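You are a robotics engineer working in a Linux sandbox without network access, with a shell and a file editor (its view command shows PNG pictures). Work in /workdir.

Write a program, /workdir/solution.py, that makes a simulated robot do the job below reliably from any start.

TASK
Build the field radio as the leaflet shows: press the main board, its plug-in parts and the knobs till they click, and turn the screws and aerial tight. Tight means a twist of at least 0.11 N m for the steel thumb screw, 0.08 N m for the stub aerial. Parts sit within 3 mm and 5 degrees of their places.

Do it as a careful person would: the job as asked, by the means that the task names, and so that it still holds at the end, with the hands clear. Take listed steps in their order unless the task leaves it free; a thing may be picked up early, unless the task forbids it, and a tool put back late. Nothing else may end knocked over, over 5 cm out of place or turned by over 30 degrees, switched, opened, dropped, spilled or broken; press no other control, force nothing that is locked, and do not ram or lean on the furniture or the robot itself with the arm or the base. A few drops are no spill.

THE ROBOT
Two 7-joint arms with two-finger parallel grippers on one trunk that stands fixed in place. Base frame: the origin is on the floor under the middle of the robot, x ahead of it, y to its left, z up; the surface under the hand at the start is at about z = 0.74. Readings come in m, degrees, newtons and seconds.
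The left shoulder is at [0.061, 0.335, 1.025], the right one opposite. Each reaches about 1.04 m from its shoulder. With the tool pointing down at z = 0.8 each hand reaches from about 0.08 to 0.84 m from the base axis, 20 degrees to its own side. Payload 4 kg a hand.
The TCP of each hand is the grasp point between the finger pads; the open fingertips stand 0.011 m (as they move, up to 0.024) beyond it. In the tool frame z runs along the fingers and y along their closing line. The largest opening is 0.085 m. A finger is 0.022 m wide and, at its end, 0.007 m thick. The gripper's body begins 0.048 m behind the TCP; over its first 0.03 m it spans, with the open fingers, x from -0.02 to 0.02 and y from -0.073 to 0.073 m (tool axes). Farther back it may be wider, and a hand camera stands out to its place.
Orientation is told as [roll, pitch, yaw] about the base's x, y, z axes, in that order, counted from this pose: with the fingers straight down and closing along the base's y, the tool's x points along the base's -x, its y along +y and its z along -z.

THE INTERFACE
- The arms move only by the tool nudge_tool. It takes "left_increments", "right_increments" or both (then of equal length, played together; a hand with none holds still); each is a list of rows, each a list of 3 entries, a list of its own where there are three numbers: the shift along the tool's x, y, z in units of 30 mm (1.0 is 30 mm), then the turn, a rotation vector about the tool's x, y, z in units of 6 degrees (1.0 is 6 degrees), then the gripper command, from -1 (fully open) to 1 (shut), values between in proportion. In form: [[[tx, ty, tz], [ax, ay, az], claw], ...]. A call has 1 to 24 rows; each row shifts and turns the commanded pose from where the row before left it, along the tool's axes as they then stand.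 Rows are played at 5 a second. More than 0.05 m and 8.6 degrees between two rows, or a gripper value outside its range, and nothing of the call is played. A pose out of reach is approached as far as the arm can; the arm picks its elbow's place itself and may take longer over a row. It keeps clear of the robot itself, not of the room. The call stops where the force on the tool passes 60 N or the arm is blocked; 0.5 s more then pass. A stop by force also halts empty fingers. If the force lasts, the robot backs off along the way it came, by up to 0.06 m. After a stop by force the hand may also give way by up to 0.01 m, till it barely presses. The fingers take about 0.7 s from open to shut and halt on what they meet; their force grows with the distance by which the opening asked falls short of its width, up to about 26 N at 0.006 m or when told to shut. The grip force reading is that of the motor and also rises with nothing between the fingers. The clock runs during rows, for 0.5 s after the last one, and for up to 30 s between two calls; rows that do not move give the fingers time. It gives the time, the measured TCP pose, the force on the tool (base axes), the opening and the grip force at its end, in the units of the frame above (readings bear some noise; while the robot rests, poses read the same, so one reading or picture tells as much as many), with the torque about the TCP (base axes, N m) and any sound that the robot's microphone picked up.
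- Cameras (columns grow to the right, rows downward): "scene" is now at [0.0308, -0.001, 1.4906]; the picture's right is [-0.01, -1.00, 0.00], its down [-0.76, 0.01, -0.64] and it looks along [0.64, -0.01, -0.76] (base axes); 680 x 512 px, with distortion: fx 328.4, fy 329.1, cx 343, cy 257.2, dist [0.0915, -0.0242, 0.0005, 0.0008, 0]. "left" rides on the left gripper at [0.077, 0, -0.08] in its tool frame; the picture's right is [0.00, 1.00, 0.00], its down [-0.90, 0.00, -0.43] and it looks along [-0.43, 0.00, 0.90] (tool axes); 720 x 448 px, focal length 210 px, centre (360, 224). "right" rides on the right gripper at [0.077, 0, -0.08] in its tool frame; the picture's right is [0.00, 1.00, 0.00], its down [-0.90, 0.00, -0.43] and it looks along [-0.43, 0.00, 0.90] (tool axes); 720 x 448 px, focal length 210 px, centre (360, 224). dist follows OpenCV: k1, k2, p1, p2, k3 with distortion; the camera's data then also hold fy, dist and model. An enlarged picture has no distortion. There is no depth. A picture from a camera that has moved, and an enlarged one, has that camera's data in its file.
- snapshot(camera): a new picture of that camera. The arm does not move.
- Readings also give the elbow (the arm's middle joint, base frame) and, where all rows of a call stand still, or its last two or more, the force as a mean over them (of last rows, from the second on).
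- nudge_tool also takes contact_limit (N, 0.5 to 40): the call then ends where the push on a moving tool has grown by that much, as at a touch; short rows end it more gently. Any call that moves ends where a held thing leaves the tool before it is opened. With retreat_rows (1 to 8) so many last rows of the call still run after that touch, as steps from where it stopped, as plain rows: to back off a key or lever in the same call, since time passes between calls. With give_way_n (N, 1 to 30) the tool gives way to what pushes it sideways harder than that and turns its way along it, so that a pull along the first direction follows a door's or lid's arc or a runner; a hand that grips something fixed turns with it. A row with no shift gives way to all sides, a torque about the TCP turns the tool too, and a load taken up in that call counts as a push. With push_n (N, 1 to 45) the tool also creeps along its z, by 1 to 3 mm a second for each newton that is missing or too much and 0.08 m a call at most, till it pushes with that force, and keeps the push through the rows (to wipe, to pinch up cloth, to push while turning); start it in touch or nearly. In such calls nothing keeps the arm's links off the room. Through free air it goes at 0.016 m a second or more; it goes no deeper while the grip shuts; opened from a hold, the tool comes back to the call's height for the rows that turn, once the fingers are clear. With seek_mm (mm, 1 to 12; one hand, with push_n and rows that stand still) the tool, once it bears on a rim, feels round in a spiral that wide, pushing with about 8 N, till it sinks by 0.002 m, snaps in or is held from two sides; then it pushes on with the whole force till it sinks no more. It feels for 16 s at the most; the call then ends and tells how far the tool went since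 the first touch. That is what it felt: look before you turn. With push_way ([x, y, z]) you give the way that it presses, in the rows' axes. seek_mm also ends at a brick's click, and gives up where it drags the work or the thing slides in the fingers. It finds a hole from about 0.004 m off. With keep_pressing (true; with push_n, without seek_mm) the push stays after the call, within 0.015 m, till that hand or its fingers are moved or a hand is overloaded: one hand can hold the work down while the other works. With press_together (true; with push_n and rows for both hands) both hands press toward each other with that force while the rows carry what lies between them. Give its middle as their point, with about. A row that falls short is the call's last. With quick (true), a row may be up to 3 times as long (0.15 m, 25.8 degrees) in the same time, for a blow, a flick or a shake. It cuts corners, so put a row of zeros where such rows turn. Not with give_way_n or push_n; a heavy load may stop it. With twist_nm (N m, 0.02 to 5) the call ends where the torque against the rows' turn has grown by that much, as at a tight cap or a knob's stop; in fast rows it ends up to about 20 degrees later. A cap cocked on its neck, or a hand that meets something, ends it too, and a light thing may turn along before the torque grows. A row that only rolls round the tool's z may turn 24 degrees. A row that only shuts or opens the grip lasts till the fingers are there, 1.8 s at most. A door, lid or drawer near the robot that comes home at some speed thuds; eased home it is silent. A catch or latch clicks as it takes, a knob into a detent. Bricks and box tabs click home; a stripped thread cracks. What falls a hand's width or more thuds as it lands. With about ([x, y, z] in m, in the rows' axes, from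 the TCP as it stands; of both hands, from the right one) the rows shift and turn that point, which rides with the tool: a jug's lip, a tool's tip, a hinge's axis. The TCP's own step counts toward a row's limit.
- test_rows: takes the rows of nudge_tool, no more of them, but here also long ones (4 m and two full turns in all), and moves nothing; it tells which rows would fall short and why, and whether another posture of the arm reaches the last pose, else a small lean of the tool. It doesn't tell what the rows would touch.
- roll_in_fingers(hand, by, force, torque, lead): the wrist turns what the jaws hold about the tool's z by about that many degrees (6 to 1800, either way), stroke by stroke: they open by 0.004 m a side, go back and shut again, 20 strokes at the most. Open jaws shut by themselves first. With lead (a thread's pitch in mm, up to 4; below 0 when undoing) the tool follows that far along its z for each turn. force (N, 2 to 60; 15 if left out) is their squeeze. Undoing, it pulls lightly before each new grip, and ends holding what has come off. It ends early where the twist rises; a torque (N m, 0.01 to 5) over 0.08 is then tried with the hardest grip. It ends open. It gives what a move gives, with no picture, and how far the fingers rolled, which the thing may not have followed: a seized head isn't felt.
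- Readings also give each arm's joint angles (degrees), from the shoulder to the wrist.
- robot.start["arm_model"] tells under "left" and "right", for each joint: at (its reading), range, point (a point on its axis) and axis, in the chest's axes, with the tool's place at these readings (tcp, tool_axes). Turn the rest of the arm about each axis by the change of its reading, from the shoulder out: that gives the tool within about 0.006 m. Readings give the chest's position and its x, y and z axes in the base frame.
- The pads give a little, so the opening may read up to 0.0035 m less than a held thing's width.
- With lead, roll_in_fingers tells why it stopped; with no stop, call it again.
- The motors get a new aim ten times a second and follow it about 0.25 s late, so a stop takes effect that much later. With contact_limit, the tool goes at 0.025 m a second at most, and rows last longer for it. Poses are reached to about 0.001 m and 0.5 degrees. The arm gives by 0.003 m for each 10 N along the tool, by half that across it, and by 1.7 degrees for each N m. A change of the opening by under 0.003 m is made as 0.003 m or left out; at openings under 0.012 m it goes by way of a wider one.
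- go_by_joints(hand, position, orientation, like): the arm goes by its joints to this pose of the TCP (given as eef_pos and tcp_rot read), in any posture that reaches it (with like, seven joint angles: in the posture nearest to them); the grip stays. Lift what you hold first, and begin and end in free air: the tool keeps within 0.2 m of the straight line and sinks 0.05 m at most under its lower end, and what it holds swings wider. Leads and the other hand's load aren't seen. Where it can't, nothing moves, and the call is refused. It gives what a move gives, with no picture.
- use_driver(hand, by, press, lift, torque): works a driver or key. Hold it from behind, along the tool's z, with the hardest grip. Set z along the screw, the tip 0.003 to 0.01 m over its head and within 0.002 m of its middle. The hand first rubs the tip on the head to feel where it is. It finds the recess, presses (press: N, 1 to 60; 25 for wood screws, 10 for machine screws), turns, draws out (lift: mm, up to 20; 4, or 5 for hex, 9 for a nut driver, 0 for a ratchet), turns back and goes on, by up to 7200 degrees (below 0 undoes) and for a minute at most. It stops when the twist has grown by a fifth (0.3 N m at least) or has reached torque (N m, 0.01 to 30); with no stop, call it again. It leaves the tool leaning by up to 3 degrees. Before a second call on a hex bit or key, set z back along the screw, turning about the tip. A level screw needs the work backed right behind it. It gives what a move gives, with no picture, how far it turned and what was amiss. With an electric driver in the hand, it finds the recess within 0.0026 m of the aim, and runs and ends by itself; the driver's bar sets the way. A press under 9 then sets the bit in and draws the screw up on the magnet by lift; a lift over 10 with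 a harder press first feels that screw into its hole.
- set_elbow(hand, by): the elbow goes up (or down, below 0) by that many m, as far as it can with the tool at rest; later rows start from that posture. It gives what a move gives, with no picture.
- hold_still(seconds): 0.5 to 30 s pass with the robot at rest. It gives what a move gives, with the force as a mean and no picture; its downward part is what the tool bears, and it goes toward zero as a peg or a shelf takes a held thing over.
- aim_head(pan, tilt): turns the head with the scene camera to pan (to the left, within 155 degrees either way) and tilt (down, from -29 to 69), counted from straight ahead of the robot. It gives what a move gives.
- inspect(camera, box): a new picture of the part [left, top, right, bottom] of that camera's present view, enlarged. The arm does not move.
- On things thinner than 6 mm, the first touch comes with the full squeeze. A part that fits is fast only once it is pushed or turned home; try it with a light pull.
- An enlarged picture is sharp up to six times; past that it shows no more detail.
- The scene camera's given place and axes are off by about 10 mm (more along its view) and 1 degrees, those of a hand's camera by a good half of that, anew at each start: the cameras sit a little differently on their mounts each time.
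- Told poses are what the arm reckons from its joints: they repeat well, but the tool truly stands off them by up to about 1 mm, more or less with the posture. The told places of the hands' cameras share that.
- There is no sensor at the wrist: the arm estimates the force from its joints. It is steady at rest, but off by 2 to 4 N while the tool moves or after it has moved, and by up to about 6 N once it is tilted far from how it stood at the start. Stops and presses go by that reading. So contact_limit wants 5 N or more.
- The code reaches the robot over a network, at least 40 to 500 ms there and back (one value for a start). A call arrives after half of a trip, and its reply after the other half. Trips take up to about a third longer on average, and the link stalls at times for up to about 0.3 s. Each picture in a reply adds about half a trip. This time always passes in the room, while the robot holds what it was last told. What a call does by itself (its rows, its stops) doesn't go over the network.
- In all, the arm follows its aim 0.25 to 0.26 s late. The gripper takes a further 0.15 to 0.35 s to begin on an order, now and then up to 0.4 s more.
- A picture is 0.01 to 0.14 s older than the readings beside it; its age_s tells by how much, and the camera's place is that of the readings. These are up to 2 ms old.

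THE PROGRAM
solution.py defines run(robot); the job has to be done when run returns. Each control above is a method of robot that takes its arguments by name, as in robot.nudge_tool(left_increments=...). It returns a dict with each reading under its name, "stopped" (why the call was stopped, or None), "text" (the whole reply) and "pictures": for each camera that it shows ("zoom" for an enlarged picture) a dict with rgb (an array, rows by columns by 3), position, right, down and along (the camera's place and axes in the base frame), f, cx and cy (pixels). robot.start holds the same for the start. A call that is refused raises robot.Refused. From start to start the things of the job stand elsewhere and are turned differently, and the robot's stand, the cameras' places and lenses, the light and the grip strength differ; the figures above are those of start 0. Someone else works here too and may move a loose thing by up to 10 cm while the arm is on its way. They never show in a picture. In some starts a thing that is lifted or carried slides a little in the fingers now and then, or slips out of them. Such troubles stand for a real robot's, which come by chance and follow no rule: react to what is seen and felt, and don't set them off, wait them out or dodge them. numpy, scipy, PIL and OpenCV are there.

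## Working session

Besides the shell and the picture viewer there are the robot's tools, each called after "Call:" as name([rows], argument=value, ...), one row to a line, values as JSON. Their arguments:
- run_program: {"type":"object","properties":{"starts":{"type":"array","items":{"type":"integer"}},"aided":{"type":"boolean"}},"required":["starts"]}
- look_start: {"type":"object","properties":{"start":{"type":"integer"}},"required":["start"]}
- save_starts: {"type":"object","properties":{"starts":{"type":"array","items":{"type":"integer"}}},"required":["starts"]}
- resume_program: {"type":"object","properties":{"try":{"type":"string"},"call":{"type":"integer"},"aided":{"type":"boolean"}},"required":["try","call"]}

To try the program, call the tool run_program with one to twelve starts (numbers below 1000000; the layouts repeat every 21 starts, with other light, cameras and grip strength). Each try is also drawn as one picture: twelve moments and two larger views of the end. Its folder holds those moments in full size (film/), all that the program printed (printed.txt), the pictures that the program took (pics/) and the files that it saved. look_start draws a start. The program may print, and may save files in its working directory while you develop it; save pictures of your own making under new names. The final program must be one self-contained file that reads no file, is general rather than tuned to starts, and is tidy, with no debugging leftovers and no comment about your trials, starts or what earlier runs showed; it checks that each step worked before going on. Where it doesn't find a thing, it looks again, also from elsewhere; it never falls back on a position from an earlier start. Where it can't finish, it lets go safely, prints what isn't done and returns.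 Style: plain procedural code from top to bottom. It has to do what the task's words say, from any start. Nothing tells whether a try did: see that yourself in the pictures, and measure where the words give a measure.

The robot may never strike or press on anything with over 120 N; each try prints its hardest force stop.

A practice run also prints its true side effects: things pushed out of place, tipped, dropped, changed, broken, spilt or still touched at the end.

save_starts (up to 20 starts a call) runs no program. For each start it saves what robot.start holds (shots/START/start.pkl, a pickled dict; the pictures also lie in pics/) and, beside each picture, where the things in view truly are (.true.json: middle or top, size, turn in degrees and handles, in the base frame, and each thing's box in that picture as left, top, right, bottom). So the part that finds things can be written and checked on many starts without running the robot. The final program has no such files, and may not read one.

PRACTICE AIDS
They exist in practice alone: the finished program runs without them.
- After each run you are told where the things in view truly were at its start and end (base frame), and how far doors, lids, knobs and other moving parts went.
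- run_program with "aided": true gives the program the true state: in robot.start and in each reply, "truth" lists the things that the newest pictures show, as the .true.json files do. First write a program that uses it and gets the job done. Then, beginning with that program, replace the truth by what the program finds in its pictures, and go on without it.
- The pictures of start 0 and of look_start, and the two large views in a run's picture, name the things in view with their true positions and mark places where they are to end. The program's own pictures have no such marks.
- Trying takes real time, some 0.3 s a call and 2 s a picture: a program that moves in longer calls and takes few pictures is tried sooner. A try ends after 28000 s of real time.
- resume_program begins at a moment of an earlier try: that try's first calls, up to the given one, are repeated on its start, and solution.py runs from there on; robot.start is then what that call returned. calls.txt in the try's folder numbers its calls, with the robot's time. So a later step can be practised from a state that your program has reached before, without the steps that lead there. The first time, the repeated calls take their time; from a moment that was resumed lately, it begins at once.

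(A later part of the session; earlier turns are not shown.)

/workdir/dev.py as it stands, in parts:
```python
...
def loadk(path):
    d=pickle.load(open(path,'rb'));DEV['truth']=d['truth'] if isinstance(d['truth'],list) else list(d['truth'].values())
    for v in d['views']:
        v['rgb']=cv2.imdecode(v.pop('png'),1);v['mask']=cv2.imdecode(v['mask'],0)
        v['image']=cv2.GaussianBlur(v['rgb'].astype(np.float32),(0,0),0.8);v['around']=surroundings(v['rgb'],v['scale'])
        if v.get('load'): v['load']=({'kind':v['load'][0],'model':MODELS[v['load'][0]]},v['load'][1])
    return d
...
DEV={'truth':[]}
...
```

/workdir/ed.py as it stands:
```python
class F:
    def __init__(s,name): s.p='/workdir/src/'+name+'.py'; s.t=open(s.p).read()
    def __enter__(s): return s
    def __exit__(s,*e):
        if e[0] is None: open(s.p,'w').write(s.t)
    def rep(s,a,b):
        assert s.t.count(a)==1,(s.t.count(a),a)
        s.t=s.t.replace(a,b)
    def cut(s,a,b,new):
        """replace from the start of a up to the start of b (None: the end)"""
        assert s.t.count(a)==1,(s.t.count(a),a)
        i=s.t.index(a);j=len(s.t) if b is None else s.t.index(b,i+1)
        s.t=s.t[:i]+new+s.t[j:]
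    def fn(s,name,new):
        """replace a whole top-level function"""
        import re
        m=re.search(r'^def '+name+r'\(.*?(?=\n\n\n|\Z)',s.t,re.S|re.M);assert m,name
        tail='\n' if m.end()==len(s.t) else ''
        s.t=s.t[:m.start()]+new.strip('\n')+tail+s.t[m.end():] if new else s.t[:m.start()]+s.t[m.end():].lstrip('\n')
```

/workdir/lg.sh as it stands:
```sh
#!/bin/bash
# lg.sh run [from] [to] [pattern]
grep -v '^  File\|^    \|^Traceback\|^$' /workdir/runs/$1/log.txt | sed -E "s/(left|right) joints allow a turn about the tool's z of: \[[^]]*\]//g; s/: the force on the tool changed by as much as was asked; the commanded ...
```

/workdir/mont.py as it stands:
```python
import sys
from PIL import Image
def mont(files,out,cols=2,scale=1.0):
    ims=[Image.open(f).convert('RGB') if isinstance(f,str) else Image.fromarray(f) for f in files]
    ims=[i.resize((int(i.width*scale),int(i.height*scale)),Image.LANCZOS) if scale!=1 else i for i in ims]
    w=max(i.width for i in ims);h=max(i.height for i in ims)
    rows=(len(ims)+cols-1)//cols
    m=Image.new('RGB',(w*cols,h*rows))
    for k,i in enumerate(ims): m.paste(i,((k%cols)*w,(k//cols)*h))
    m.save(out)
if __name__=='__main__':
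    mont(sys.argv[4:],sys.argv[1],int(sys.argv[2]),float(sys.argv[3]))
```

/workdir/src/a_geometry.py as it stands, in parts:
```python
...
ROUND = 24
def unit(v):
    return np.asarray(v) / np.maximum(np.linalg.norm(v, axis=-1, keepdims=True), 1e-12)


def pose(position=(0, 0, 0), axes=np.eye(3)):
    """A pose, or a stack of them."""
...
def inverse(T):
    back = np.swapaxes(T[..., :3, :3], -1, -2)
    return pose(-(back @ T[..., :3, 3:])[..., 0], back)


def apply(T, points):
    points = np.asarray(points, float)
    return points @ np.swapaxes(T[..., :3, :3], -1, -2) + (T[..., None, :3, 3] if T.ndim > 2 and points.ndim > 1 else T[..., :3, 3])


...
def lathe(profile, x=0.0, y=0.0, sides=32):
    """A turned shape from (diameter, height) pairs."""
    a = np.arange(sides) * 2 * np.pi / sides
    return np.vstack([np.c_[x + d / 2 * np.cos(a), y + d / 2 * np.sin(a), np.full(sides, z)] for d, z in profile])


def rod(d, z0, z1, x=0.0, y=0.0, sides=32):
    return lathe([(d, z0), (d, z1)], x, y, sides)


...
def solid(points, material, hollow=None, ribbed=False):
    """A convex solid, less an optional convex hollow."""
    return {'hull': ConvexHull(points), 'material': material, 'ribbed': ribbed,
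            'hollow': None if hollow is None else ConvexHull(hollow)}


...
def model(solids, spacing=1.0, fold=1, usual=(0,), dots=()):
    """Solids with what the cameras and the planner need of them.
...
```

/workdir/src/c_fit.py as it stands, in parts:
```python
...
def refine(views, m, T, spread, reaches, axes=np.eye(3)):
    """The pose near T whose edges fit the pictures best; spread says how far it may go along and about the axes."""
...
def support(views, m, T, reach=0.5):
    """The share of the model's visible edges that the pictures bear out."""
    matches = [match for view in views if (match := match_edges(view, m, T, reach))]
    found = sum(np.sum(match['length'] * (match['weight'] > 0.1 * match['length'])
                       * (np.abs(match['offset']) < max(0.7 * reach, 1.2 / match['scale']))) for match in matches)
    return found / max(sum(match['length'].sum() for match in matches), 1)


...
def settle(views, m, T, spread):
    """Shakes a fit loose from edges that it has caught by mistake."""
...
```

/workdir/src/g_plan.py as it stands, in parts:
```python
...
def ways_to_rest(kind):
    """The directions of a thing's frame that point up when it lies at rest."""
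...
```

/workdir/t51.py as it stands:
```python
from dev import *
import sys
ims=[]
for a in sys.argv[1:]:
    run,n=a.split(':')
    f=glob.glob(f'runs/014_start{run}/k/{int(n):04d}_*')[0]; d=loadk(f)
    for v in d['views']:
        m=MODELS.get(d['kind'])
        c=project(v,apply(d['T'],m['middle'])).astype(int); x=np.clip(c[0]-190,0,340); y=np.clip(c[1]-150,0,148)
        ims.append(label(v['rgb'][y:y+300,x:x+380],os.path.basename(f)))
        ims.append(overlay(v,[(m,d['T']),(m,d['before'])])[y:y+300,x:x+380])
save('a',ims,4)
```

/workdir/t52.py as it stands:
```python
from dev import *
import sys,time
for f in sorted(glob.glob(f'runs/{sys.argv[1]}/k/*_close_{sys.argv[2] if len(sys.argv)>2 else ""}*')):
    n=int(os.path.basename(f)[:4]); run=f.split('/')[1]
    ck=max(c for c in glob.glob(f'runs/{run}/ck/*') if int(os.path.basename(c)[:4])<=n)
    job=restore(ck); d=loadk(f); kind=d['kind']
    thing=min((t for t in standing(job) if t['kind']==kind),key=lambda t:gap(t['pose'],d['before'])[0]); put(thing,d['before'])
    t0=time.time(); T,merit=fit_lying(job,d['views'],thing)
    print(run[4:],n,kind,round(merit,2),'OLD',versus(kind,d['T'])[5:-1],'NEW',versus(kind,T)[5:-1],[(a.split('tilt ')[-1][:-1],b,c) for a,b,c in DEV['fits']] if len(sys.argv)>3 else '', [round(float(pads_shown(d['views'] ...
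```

View /workdir/v/a.png

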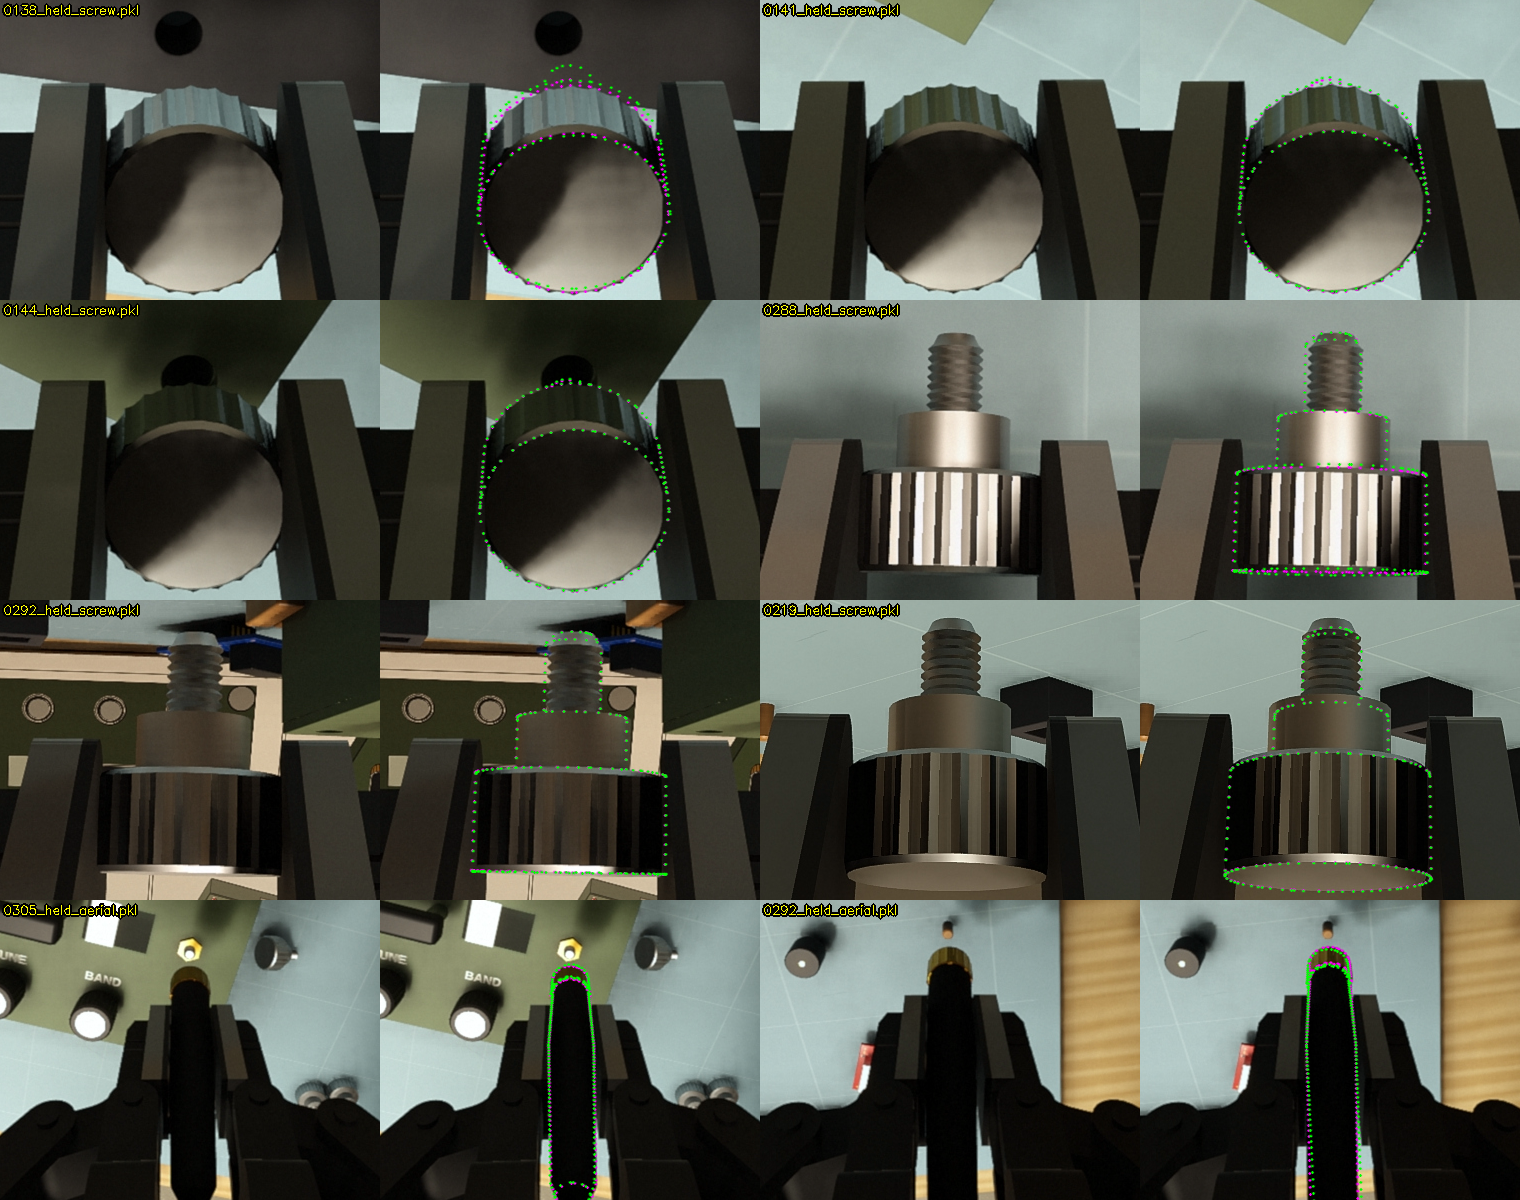

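```bash
cd /workdir && export OMP_NUM_THREADS=1 OPENBLAS_NUM_THREADS=1; cat > t57.py <<'EOF'
from dev import *
import sys
fs=sorted(glob.glob('runs/014_start*/k/*_held_screw*'))
ds=[loadk(f) for f in fs]
def mk(d,c,collar=11.6):
    head=rod(d,15,25) if not c else lathe([(d-2*c,15),(d,15+c),(d,25-c),(d-2*c,25)])
    return model([solid(lathe([(4, 0), (6, 1), (6, 9)]), 'steel'), solid(rod(collar, 9, 15), 'steel'), solid(head, 'steel', ribbed=True)], fold=ROUND, usual=(0, 65, 90))
for args in eval(sys.argv[1]):
    m=mk(*args); out=[]
    for d in ds:
        DEV['truth']=d['truth']; v=d['views'][0]
        ts=[1000*np.array(t['centre']) for t in d['truth'] if 'screw' in t['name']]
        if not ts: continue
        c=apply(v['tool']@d['T'],m['middle']); t=min(ts,key=lambda t:np.linalg.norm(t-c))
        if np.linalg.norm(t-c)>8: continue
        t=apply(inverse(v['tool']),t); sight=unit((t-v['pose'][:3,3])*(1,0,1))
        T0=pose(sight*((t-apply(d['T'],m['middle']))@sight))@d['T']
        ax=np.c_[np.cross(Y,sight),Y,sight]
        T=settle([v],m,refine([v],m,T0,(1,0.5,3,1,3,1),(1,0.6,0.4),ax),(1,0.5,3,1,3,1))
        out.append(((apply(T,m['middle'])-t)@sight,support([v],m,T,0.4)))
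    out=np.array(out);print(args,out[:,0].round(1),np.median(out[:,0]).round(2),out[:,1].mean().round(3))
EOF
(python t57.py "[(20,0),(19.6,0),(19.3,0)]" > o1.txt 2>&1 &  python t57.py "[(20,0.6),(19.7,0.6),(19.4,0.5),(19.7,0.6,12)]" > o2.txt 2>&1; wait); cat o1.txt o2.txt
```

```text
(20, 0) [-0.  -0.1  0.9  0.5  2.6 -0.2  2.3  2.4  0.6  0.1  1.   1.   0.7  1.1  2.5  1.5  1.4 -0.2  1.  -0. ] 0.94 0.855
(19.6, 0) [ 0.4 -0.3  0.1 -1.5  0.4  0.8  1.6  1.2  0.4  0.1  0.8 -1.3  0.5 -1.3  0.1  0.1  1.4 -0.4  1.4 -0.6] 0.25 0.88
(19.3, 0) [-0.3 -0.4  1.  -0.9  3.1 -0.6  1.   0.5  0.3  0.1  1.1 -0.4 -1.  -0.6 -1.  -1.1 -0.8 -0.4  0.8 -1.1] -0.38 0.876
(20, 0.6) [-0.6 -0.5 -1.2  0.  -0.4 -0.   0.  -0.1  0.1  0.1  0.2  0.2 -0.5 -0.  -2.2 -2.3 -0.8 -0.9 -0.3 -1.9] -0.38 0.898
(19.7, 0.6) [-0.7 -0.7 -0.2 -1.7  0.1 -0.5 -0.7 -0.9 -0.1  0.   0.1 -1.8 -0.4 -1.8 -3.  -2.9 -2.6 -1.  -1.  -2.4] -0.8 0.889
(19.4, 0.5) [-0.4 -1.5 -1.  -2.6 -1.4  0.2 -0.7 -0.8  0.8  0.4  0.3 -2.8 -1.7 -0.7 -3.8 -3.5 -2.7 -0.3 -1.  -2.5] -1.02 0.874
(19.7, 0.6, 12) [-0.4 -0.5  0.5 -1.7  0.1 -0.5 -0.  -0.5  0.3  0.3 -0.1 -1.8 -0.4 -1.8 -3.  -2.9 -2.6 -0.7 -0.6 -2. ] -0.53 0.897
```

```bash
cd /workdir && export OMP_NUM_THREADS=1 OPENBLAS_NUM_THREADS=1; (python t52.py '014_start[19]' screw > o1.txt 2>&1); python - <<'EOF'
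from ed import F
with F('b_models') as f:
    f.rep("solid(rod(20, 15, 25), 'steel', ribbed=True)", "solid(lathe([(18.8, 15), (20, 15.6), (20, 24.4), (18.8, 25)]), 'steel', ribbed=True)")
EOF
(python t52.py '014_start[19]' screw > o2.txt 2>&1 & python t56.py 014_start1,014_start9 screw > o3.txt 2>&1; wait); cat o1.txt o2.txt o3.txt
```

```text
start1 210 screw 1.15 OLD [-1.1 -0.2 -0.1] tilt 89/90 NEW [-1.4 -0.1 -0.4] tilt 90/90   1
start1 236 screw 1.16 OLD [-0.9 -0.5  0.4] tilt 91/90 NEW [-1.2 -0.6 -0.3] tilt 91/90   1
start1 261 screw 1.16 OLD [-1.6 -2.1 -0.7] tilt 103/103 NEW [-1.3 -1.1 -0.8] tilt 103/103   1
start1 282 screw 1.07 OLD [ 0.  -0.6 -1.1] tilt 89/90 NEW [ 0.  -0.6 -1.3] tilt 90/90   1
start9 111 screw 1.1 OLD [0.4 0.7 0. ] tilt 90/90 NEW [ 0.6  0.6 -0.1] tilt 90/90   1
start9 133 screw 1.11 OLD [2.  0.8 2.1] tilt 9/0 NEW [-0.6  0.2 -0.3] tilt 0/0   1
start9 162 screw 1.16 OLD [ 0.3  0.8 -0.2] tilt 87/90 NEW [-0.3  1.2  0.6] tilt 90/90   1
start9 175 screw 1.24 OLD [-0.4  1.2  0.4] tilt 89/90 NEW [-0.3  1.1  0.5] tilt 90/90   1
start9 191 screw 1.25 OLD [-0.1  1.2 -0.2] tilt 104/103 NEW [-0.5  1.1 -0.9] tilt 108/103   1
start9 209 screw 0.53 OLD [ -0.5 -11.5  -5.8] tilt 99/180 NEW [-0.3 -8.9 -2.3] tilt 90/180   1
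start1 210 screw 1.35 OLD [-1.1 -0.2 -0.1] tilt 89/90 NEW [-1.2 -0.5 -0. ] tilt 90/90   1
start1 236 screw 1.29 OLD [-0.9 -0.5  0.4] tilt 91/90 NEW [-0.8 -0.7  0.6] tilt 90/90   1
start1 261 screw 1.26 OLD [-1.6 -2.1 -0.7] tilt 103/103 NEW [-1.1 -0.9 -0.3] tilt 103/103   2
start1 282 screw 1.12 OLD [ 0.  -0.6 -1.1] tilt 89/90 NEW [ 0.1 -0.2 -0.4] tilt 90/90   1
start9 111 screw 1.29 OLD [0.4 0.7 0. ] tilt 90/90 NEW [0.2 0.4 0.3] tilt 90/90   1
start9 133 screw 1.32 OLD [2.  0.8 2.1] tilt 9/0 NEW [-0.   0.3  0.9] tilt 0/0   2
start9 162 screw 1.24 OLD [ 0.3  0.8 -0.2] tilt 87/90 NEW [0.1 0.9 0.7] tilt 90/90   1
start9 175 screw 1.32 OLD [-0.4  1.2  0.4] tilt 89/90 NEW [-0.1  1.1 -0.2] tilt 90/90   1
start9 191 screw 1.29 OLD [-0.1  1.2 -0.2] tilt 104/103 NEW [0.  1.2 0.3] tilt 104/103   2
start9 209 screw 0.57 OLD [ -0.5 -11.5  -5.8] tilt 99/180 NEW [ 0.8 -8.9 -2.3] tilt 90/180   2
start1 215 screw [0. 0. 0.] 0.68 0.68 OLD [ 0.1  0.3 -4.4] tilt 91/90 NEW [-0.  -0.3 -0. ] tilt 89/90
start1 219 screw [0. 0. 0.] 0.83 0.83 OLD [ 2.6 -3.5 -0.7] tilt 1/1 NEW [-0.5 -0.3  0. ] tilt 1/1
start1 222 screw [ 0.  -3.6  0. ] 0.27 0.3 OLD [ 3.  -3.7 -1.6] tilt 18/8 NEW [ 1.2 -1.7  1.8] tilt 2/8
start1 248 screw [ 0.  0. -6.] 0.44 0.65 OLD [-0.4 -0.6 -1.8] tilt 1/4 NEW [-0.7  0.3 -1.6] tilt 6/4
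start1 266 screw [ 0.  -1.2  0. ] 0.81 0.89 OLD [-0.7  0.  -0.3] tilt 104/103 NEW [-1.2  0.3 -0.8] tilt 103/103
start1 295 screw [ 0.  -2.4  0. ] 0.25 0.4 OLD [-1.2 -0.6  0. ] tilt 10/4 NEW [1.5 0.1 0.9] tilt 2/4
start9 138 screw [ 0.  0. -6.] 0.64 0.67 OLD [ 0.7  0.5 -0.9] tilt 5/0 NEW [1.8 0.7 1.3] tilt 3/0
start9 141 screw [0. 0. 0.] 0.73 0.73 OLD [ 0.1  1.  -0.7] tilt 1/5 NEW [1.3 1.8 1.3] tilt 2/5
start9 144 screw [0. 0. 0.] 0.76 0.76 OLD [-0.1  0.6 -0.6] tilt 0/4 NEW [1.2 1.4 1.4] tilt 1/4
start9 167 screw [0.  1.2 0. ] 0.02 0.06 OLD [ 1.6 -2.7 37.3] tilt 86/64 NEW [ 1.6 -2.8 37.5] tilt 86/64
start9 180 screw [0. 0. 6.] 0.42 0.62 OLD [0.2 0.6 0.9] tilt 90/90 NEW [0.2 1.2 1.4] tilt 95/90
start9 183 screw [4. 0. 0.] 0.01 0.2 OLD [-45.2  12.3  43.3] tilt 10/172 NEW [-45.7  15.1  44.4] tilt 4/172
start9 196 screw [ 0.  -1.2  0. ] 0.91 0.91 OLD [-0.1  0.5 -0.5] tilt 103/104 NEW [-0.6  0.3 -0.3] tilt 104/104
[[0.79 0.7  1.  ]
 [1.17 0.85 1.  ]] [[2.87 1.77 5.85]
 [2.06 1.57 4.7 ]] 12.559707641601562 22
```

```bash
cd /workdir && for r in 1 5 9 13; do W=150 ./lg.sh 014_start$r 0 9999 "\] pick|FEED|SOUGHT|PRESSED|FELT|TROUBLE|set down" | sed "s/^\[\([0-9]*\) [0-9]*s w[0-9]*\]/$r:\1/"; done
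```

```text
1:81 pick lid left short -0.0 width 12.2 12.7 lean 10.0 spare 14 off [ 0.2 -0.4 -0.4 0.2 0.1 0.1]
1:89 FEED lid short -0.1 rim 4 lean 10.0 off [0.4 0. ]
1:90 PRESSED lid 12 False short -0.1
1:103 pick aerial right short -0.3 width 14 14.9 lean 0.0 spare 14 off [-0.1 0.1 0.1 -0.3 -0.1 -0.4]
1:113 FEED aerial short 4.4 rim 7 lean 2.0 off [-0.6 0.2]
1:114 PRESSED aerial short 4.3
1:146 pick knob right short -0.2 width 22.3 22.1 lean 5.0 spare 14 off [-0.2 -0.2 0.3 -0.1 -0.1 0.1]
1:156 FEED knob short 2.0 rim 9.5 lean 5.0 off [0.6 0.4]
1:157 PRESSED knob 20 True short 0.7
1:168 pick knob right short -0.2 width 22.3 21.6 lean 0.0 spare 14 off [ 0.6 -0.2 -0.7 0.2 -0.2 0.1]
1:178 FEED knob short 1.4 rim 9.5 lean 0.0 off [0. 0.2]
1:179 PRESSED knob 20 True short 0.0
1:190 pick knob right short -0.8 width 22.3 22.1 lean 8.0 spare 14 off [ 0.4 0.1 -0.6 -0.2 0.2 0.1]
1:200 FEED knob short 0.8 rim 9.5 lean 7.0 off [ 0.8 -0.2]
1:201 PRESSED knob 20 True short -0.7
1:213 pick screw right short 0.6 width 20 19.6 lean 49.0 spare 14 off [ 0.7 0.5 -1. -0.2 -0. 0.3]
1:224 FEED screw short 24.2 rim 9 lean 60.0 off [-1.5 0.9]
1:225 TROUBLE the screw did not go into the bar
1:239 pick screw right short -0.0 width 20 19.6 lean 41.0 spare 14 off [-0.3 -0.7 -0.4 0. 0.2 0.1]
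1:250 FEED screw short 13.6 rim 9 lean 50.0 off [0.3 0.9]
1:251 TROUBLE the screw did not go into the bar
1:264 pick screw right short -0.7 width 20 19.6 lean 3.0 spare 14 off [ 0.5 -0.6 0.6 0.2 0.1 -0.2]
1:271 set down, short 0.1
1:286 pick screw left short 0.2 width 20 19.6 lean 39.0 spare 14 off [-0.4 0.2 -0.6 -0.1 -0. -0.3]
1:297 FEED screw short 23.7 rim 9 lean 62.0 off [-0.4 -0.5]
1:298 TROUBLE the screw did not go into the bar
5:81 pick board left short 0.5 width 17.7 17.6 lean 0.0 spare 14 off [-0.7 0.2 -0.4 -0.3 0.1 -0. ]
5:91 FEED board short 1.1 rim 4.5 lean 1.0 off [ 0.5 -0.1]
5:92 PRESSED board 20 True short -0.3
5:103 pick processor left short -0.3 width 18 17.9 lean 12.0 spare 14 off [ 0.6 -0.5 -0.3 -0. -0.1 -0.1]
5:109 set down, short -0.5
5:118 pick processor left short -0.3 width 18 17.9 lean 3.0 spare 14 off [-0. 0.1 0.1 0.1 -0. -0. ]
5:128 FEED processor short 6.0 rim 7 lean 3.0 off [ 0.2 -0.3]
5:129 SOUGHT short -0.2 off [0.2 0.2]
5:130 PRESSED processor 20 False short -0.8
5:131 PRESSED processor 28 False short -1.2
5:138 FELT processor -1.8 <err [ 0.2 0.3 -0.8] yaw -0 tilt 0/1>
5:155 pick tuner left short -0.8 width 21.0 20.8 lean 13.0 spare 14 off [-0. -0. 1. -0.2 -0.1 0. ]
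5:161 set down, short -0.2
5:171 pick tuner left short -0.6 width 18.0 17.9 lean 1.0 spare 14 off [ 0.5 -0.1 0.2 0. 0.1 0. ]
5:181 FEED tuner short 7.4 rim 7 lean 1.0 off [-0.3 -0.2]
5:182 SOUGHT short 7.0 off [-2.5 -0.1]
5:192 FEED tuner short 6.5 rim 7 lean 2.0 off [0.2 0. ]
5:193 SOUGHT short 1.0 off [0.1 1.5]
5:194 PRESSED tuner 20 False short 0.3
5:195 PRESSED tuner 28 False short -0.1
5:202 FELT tuner -0.2 <err [ 0.2 0.1 -0.6] yaw 1 tilt 0/4>
5:221 pick display right short 0.3 width 28 28.2 lean 20.0 spare 14 off [-0.2 -0.3 -0.2 0.1 0. -0.1]
5:231 FEED display short 7.8 rim 7 lean 20.0 off [0.6 0.7]
5:232 SOUGHT short 7.2 off [-0.7 -7.9]
5:237 set down, short -0.0
5:249 pick display left short 0.6 width 22 22.1 lean 1.0 spare 14 off [-0.3 0.3 -0.4 -0.1 0.4 -0. ]
5:259 FEED display short 6.1 rim 7 lean 1.0 off [-0.5 -0.2]
5:260 SOUGHT short 0.7 off [-0.6 0.3]
5:261 PRESSED display 20 False short 0.3
5:262 PRESSED display 28 False short 0.2
5:269 FELT display -0.8 <err [ 0. 0.3 -1.5] yaw 0 tilt 1/6>
5:278 pick crystal left short 0.0 width 13 13.4 lean 46.0 spare 7 off [-1. 0.2 0.1 0.1 0.1 0.2]
5:284 set down, short 0.1
5:294 pick crystal left short 0.2 width 21 20.8 lean 0.0 spare 14 off [ 0.1 0.2 -0.2 0.1 -0.2 0. ]
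5:304 FEED crystal short 1.8 rim 7 lean 3.0 off [ 0.4 -0.2]
5:305 PRESSED crystal 20 True short 0.6
5:326 pick buzzer right short -0.1 width 15 14.7 lean 1.0 spare 14 off [-0.1 0.2 0.1 0.1 0.1 0. ]
5:332 set down, short -0.0
5:344 pick buzzer left short -0.1 width 15 14.7 lean 1.0 spare 14 off [ 0.3 0.4 0.2 -0. 0.1 -0.1]
5:354 FEED buzzer short 1.7 rim 7 lean 2.0 off [-0.2 -0.5]
5:355 PRESSED buzzer 20 True short 0.2
5:366 pick battery left short -0.5 width 48 48.0 lean 7.0 spare 14 off [ 0.6 -0.4 -0.1 0.1 0.2 0.1]
5:376 FEED battery short 2.0 rim 6.8 lean 15.0 off [-0.1 0.2]
5:377 PRESSED battery 12 False short 1.4
5:390 pick shield right short 0.7 width 40 40.0 lean 41.0 spare 7 off [-0.3 -0.1 -0.3 0.1 -0.1 -0. ]
5:400 FEED shield short 2.8 rim 3.9 lean 38.0 off [ 0.2 -0.5]
5:401 SOUGHT short 0.6 off [-0.8 -1.6]
5:402 PRESSED shield 20 False short 0.2
5:403 PRESSED shield 28 False short -0.3
5:412 FELT shield -1.1 <err [-0.4 0.3 -1.6] yaw -0 tilt 1/0>
9:94 pick lid left short -0.6 width 12.2 12.8 lean 10.0 spare 14 off [-0.5 0.4 0.6 -0. 0.3 0. ]
9:102 FEED lid short 0.5 rim 4 lean 10.0 off [ 0.4 -0.2]
9:103 PRESSED lid 12 False short -0.2
9:114 pick screw left short -0.0 width 20 19.6 lean 40.0 spare 14 off [-0.5 -1.1 -0.8 0.1 -0.4 0.2]
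9:124 FEED screw short 1.2 rim 9 lean 48.0 off [0.5 0.4]
9:136 pick screw right short -0.5 width 20 19.6 lean 9.0 spare 14 off [ 0.7 -0.2 0.6 0.4 -0. -0.2]
9:146 FEED screw short 6.0 rim 8.7 lean 6.0 off [ 0.1 -0.1]
9:147 PRESSED screw short 5.9
9:165 pick screw right short -0.4 width 20 19.6 lean 3.0 spare 14 off [-0.3 0. 0.1 0.1 0. -0.1]
9:169 TROUBLE the screw slipped out of the fingers
9:178 pick screw right short -0.1 width 20 20.0 lean 39.0 spare 14 off [-0.1 0.2 -0.4 -0.1 0. 0.1]
9:185 TROUBLE the screw slipped out of the fingers
9:194 pick screw right short -0.2 width 20 19.6 lean 4.0 spare 14 off [-0.2 0.1 -0.1 0.1 0. -0.2]
9:200 set down, short 20.6
9:209 TROUBLE the screw is not where it was
9:219 pick knob right short -0.6 width 22.3 21.6 lean 1.0 spare 14 off [-0.9 0.4 0.6 -0.1 -0. 0.2]
9:229 FEED knob short 8.5 rim 9.5 lean 1.0 off [ 0.2 -0.1]
9:230 SOUGHT short 1.9 off [ 0.1 -0.5]
9:231 PRESSED knob 20 True short 0.4
9:242 pick knob right short 0.6 width 22.3 22.0 lean 0.0 spare 14 off [ 0.6 -0.3 -0.5 -0.5 0.2 0.2]
9:251 FEED knob short 9.3 rim 9.5 lean 1.0 off [0.1 0.2]
9:252 SOUGHT short 2.1 off [0.2 0.1]
9:253 PRESSED knob 20 True short 0.5
9:266 pick knob left short -0.1 width 22.3 21.6 lean 0.0 spare 14 off [ 0.1 -0. -0.2 0. -0.3 0.2]
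9:276 FEED knob short 7.3 rim 9.5 lean 0.0 off [-0.3 0.2]
9:277 PRESSED knob 20 True short -2.6
9:290 pick aerial right short 0.0 width 14 14.8 lean 1.0 spare 14 off [ 0.1 -0.4 -0.1 -0.5 0.1 0.1]
9:300 FEED aerial short 7.9 rim 7 lean 4.0 off [-0.1 -1.3]
9:301 SOUGHT short 7.1 off [-0.8 -1.4]
9:310 FEED aerial short 9.9 rim 7 lean 8.0 off [1.6 1.6]
9:311 SOUGHT short 9.5 off [2. 3.3]
9:312 TROUBLE the aerial did not go in
9:321 TROUBLE the aerial is not where it was
9:348 pick aerial left short 0.6 width 14 14.8 lean 53.0 spare 7 off [ 0.9 0.7 0.3 -0.1 -0.3 0. ]
9:354 set down, short 0.4
9:366 pick aerial right short 0.3 width 14 14.8 lean 0.0 spare 14 off [ 0.2 0. -0.2 0. -0.2 0.2]
9:376 FEED aerial short 5.4 rim 7 lean 1.0 off [-1.2 1.3]
9:377 PRESSED aerial short 5.4
13:81 pick board left short -0.6 width 17.7 17.5 lean 1.0 spare 14 off [-0.3 -0. 0.6 -0.1 0.2 0. ]
13:91 FEED board short 1.6 rim 4.5 lean 1.0 off [0.5 0. ]
13:92 PRESSED board 20 True short -0.3
13:106 pick processor right short -0.2 width 18 18.0 lean 9.0 spare 14 off [-0.4 0.4 -0.1 0.1 -0.1 0.1]
13:116 FEED processor short 4.9 rim 7 lean 8.0 off [-1.4 0.1]
13:117 PRESSED processor 20 True short -2.1
13:139 pick tuner left short -2.3 width 14.7 20.8 lean 8.0 spare 14 off [-1.3 0.8 1.9 -0. -0.4 -0. ]
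13:141 TROUBLE the fingers missed the tuner
13:150 pick tuner left short -4.3 width 14.7 21.1 lean 9.0 spare 14 off [-2. 0. 3.7 0. -0.3 0.3]
13:152 TROUBLE the fingers missed the tuner
13:160 pick tuner left short -0.1 width 30.0 25.6 lean 10.0 spare 7 off [-0. -0.7 0.2 -0.1 0. -0.1]
13:162 TROUBLE the fingers missed the tuner
13:180 pick display right short 0.5 width 34 34.0 lean 17.0 spare 14 off [ 0.4 -0.1 -0.4 0.2 0.1 -0.1]
13:190 FEED display short 5.5 rim 7 lean 15.0 off [0.1 0.8]
13:191 PRESSED display 20 True short -0.5
13:202 pick crystal right short 0.1 width 21 21.1 lean 48.0 spare 14 off [-0.5 0.4 0. -0.1 0.1 0.2]
13:207 set down, short -1.0
13:216 pick crystal right short 0.5 width 21 20.8 lean 48.0 spare 14 off [-0.8 0.1 -0.7 -0. 0.1 -0.1]
13:224 set down, short 0.3
13:246 pick crystal right short 0.1 width 21 20.8 lean 22.0 spare 14 off [-0. 0.3 0.1 -0.1 -0.2 0. ]
13:256 FEED crystal short 19.0 rim 7 lean 4.0 off [ -9.7 -11.2]
13:261 set down, short 3.5
13:273 pick crystal left short -0.1 width 21 20.8 lean 6.0 spare 14 off [ 0.1 0.5 -0.1 0.3 -0.1 -0.1]
13:279 set down, short 0.1
13:292 pick crystal right short 0.1 width 21 21.1 lean 45.0 spare 14 off [-0.5 -0.1 0.2 0.2 -0.1 0.2]
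13:299 set down, short -1.5
13:311 pick crystal left short -1.4 width 21 20.8 lean 1.0 spare 14 off [-0.8 -0. 1.1 -0. -0.3 0. ]
13:321 FEED crystal short 1.6 rim 7 lean 2.0 off [0.3 0. ]
13:322 PRESSED crystal 20 True short 0.4
13:341 pick buzzer left short -0.2 width 15 14.9 lean 1.0 spare 14 off [ 0.5 -0.1 0.1 -0. 0.3 0. ]
13:351 FEED buzzer short 1.6 rim 7 lean 0.0 off [ 0.2 -0.5]
13:352 PRESSED buzzer 20 True short 0.3
13:363 pick battery left short 0.2 width 48 48.0 lean 5.0 spare 14 off [ 0.1 0.2 -0.6 -0.1 0. 0.3]
13:373 FEED battery short 2.9 rim 6.8 lean 9.0 off [ 0.2 -0.1]
13:374 PRESSED battery 12 False short 2.7
13:383 FELT battery -2.2 <err [-1.6 -0.5 1.4] yaw -0 tilt 0/0>
13:394 pick shield right short -0.1 width 40 40.0 lean 29.0 spare 14 off [-0.6 -0.4 -0.5 0.2 0.2 0.1]
13:404 FEED shield short -0.7 rim 3.9 lean 28.0 off [0.4 0. ]
13:405 PRESSED shield 20 False short -1.6
13:406 PRESSED shield 28 False short -1.7
13:415 FELT shield -0.7 <err [ 0. -0.5 -1.6] yaw 0 tilt 0/0>
```

```bash
cd /workdir && export OMP_NUM_THREADS=1 OPENBLAS_NUM_THREADS=1; python t52.py '014_start13' crystal v; python t51.py 13:243 13:213; python - <<'EOF'
from dev import *
for k in ('crystal','tuner','display','processor','battery','shield'): print(k, ways_to_rest(k).round(2).tolist())
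EOF
```

```text
start13 199 crystal 0.94 OLD [ 0.3 -0.2 -0.7] tilt 88/90 NEW [-0.2  0.6  0.5] tilt 90/90 [('86/90', np.float64(0.75), 31), ('95/90', np.float64(0.69), 32), ('90/90', np.float64(0.72), 33), ('90/90', np.float64(0.72), 33), ('90/90', np.float64(0.72), 33)]  1
start13 213 crystal 0.89 OLD [-0.4 -0.   0.2] tilt 88/90 NEW [-0.3 -0.1  0.3] tilt 90/90 [('90/90', np.float64(0.25), -29), ('85/90', np.float64(0.77), 26), ('90/90', np.float64(0.23), -22), ('90/90', np.float64(0.23), -22), ('90/90', np.float64(0.75), 22)]  1
start13 233 crystal 1.27 OLD [ 0.7 -0.9  0.4] yaw 0 tilt 51/0 NEW [-0.   0.3  0.4] yaw -0 tilt 0/0 [('0/0', np.float64(0.89), 55), ('52/0', np.float64(0.5), 59), ('0/0', np.float64(0.89), 58), ('0/0', np.float64(0.89), 58), ('90/0', np.float64(0.42), 37)]  1
start13 243 crystal 0.87 OLD [ 0.7 -0.5  1.7] yaw 0 tilt 52/0 NEW [2.1 0.1 1.1] yaw 0 tilt 47/0 [('47/0', np.float64(0.6), 40), ('52/0', np.float64(0.49), 38), ('90/0', np.float64(0.33), -10), ('90/0', np.float64(0.28), -12), ('90/0', np.float64(0.28), -13)]  1
start13 270 crystal 1.32 OLD [-1.3 -0.   0.6] tilt 96/90 NEW [-0.9 -0.1  0.5] tilt 90/90 [('0/90', np.float64(0.09), -25), ('93/90', np.float64(0.76), 83), ('0/90', np.float64(0.08), -30), ('0/90', np.float64(0.07), -31), ('90/90', np.float64(0.83), 81)]  1
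start13 289 crystal 0.94 OLD [-0.7  0.7  0.3] tilt 85/90 NEW [-0.5  0.9  0.8] tilt 90/90 [('84/90', np.float64(0.76), 26), ('85/90', np.float64(0.77), 30), ('90/90', np.float64(0.73), 31), ('90/90', np.float64(0.73), 31), ('90/90', np.float64(0.71), 26)]  1
start13 308 crystal 1.17 OLD [-0.7 -0.3 -0.4] yaw -1 tilt 1/0 NEW [-0.6 -0.4 -0.2] yaw -1 tilt 0/0 [('1/0', np.float64(0.81), 54), ('52/0', np.float64(0.56), 65), ('0/0', np.float64(0.8), 56), ('0/0', np.float64(0.79), 55), ('90/0', np.float64(0.35), 36)]  1
crystal [[1.0, -0.0, -0.0], [-0.0, 1.0, -0.0], [-0.0, 0.91, 0.42], [-0.0, -0.0, 1.0], [-0.0, -0.0, -1.0], [-0.0, -0.91, 0.42], [-0.0, -1.0, -0.0], [-1.0, -0.0, -0.0]]
tuner [[0.92, -0.0, 0.39], [0.91, 0.0, -0.41], [0.0, 0.52, 0.85], [-0.0, -0.0, 1.0], [0.0, 0.0, -1.0], [0.0, -0.52, 0.85], [-0.91, -0.0, -0.41], [-0.92, -0.0, 0.39]]
display [[0.98, -0.0, -0.22], [0.0, 0.95, -0.32], [0.0, 0.55, 0.83], [-0.0, -0.0, 1.0], [0.0, 0.0, -1.0], [0.0, -0.55, 0.83], [0.0, -0.95, -0.32], [-0.98, 0.0, -0.22]]
processor [[0.94, 0.0, -0.35], [0.92, -0.0, 0.39], [0.0, 0.0, 1.0], [0.0, -0.23, -0.97], [-0.92, -0.0, 0.39], [-0.94, 0.0, -0.35]]
battery [[1.0, -0.0, -0.0], [-0.0, 1.0, 0.0], [-0.0, -0.0, 1.0], [0.0, -0.0, -1.0], [-0.0, -1.0, -0.0], [-1.0, 0.0, 0.0]]
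shield [[1.0, 0.0, 0.0], [-0.0, 1.0, -0.0], [0.0, 0.0, 1.0], [0.0, 0.0, -1.0], [-0.0, -1.0, 0.0], [-1.0, 0.0, 0.0]]
```

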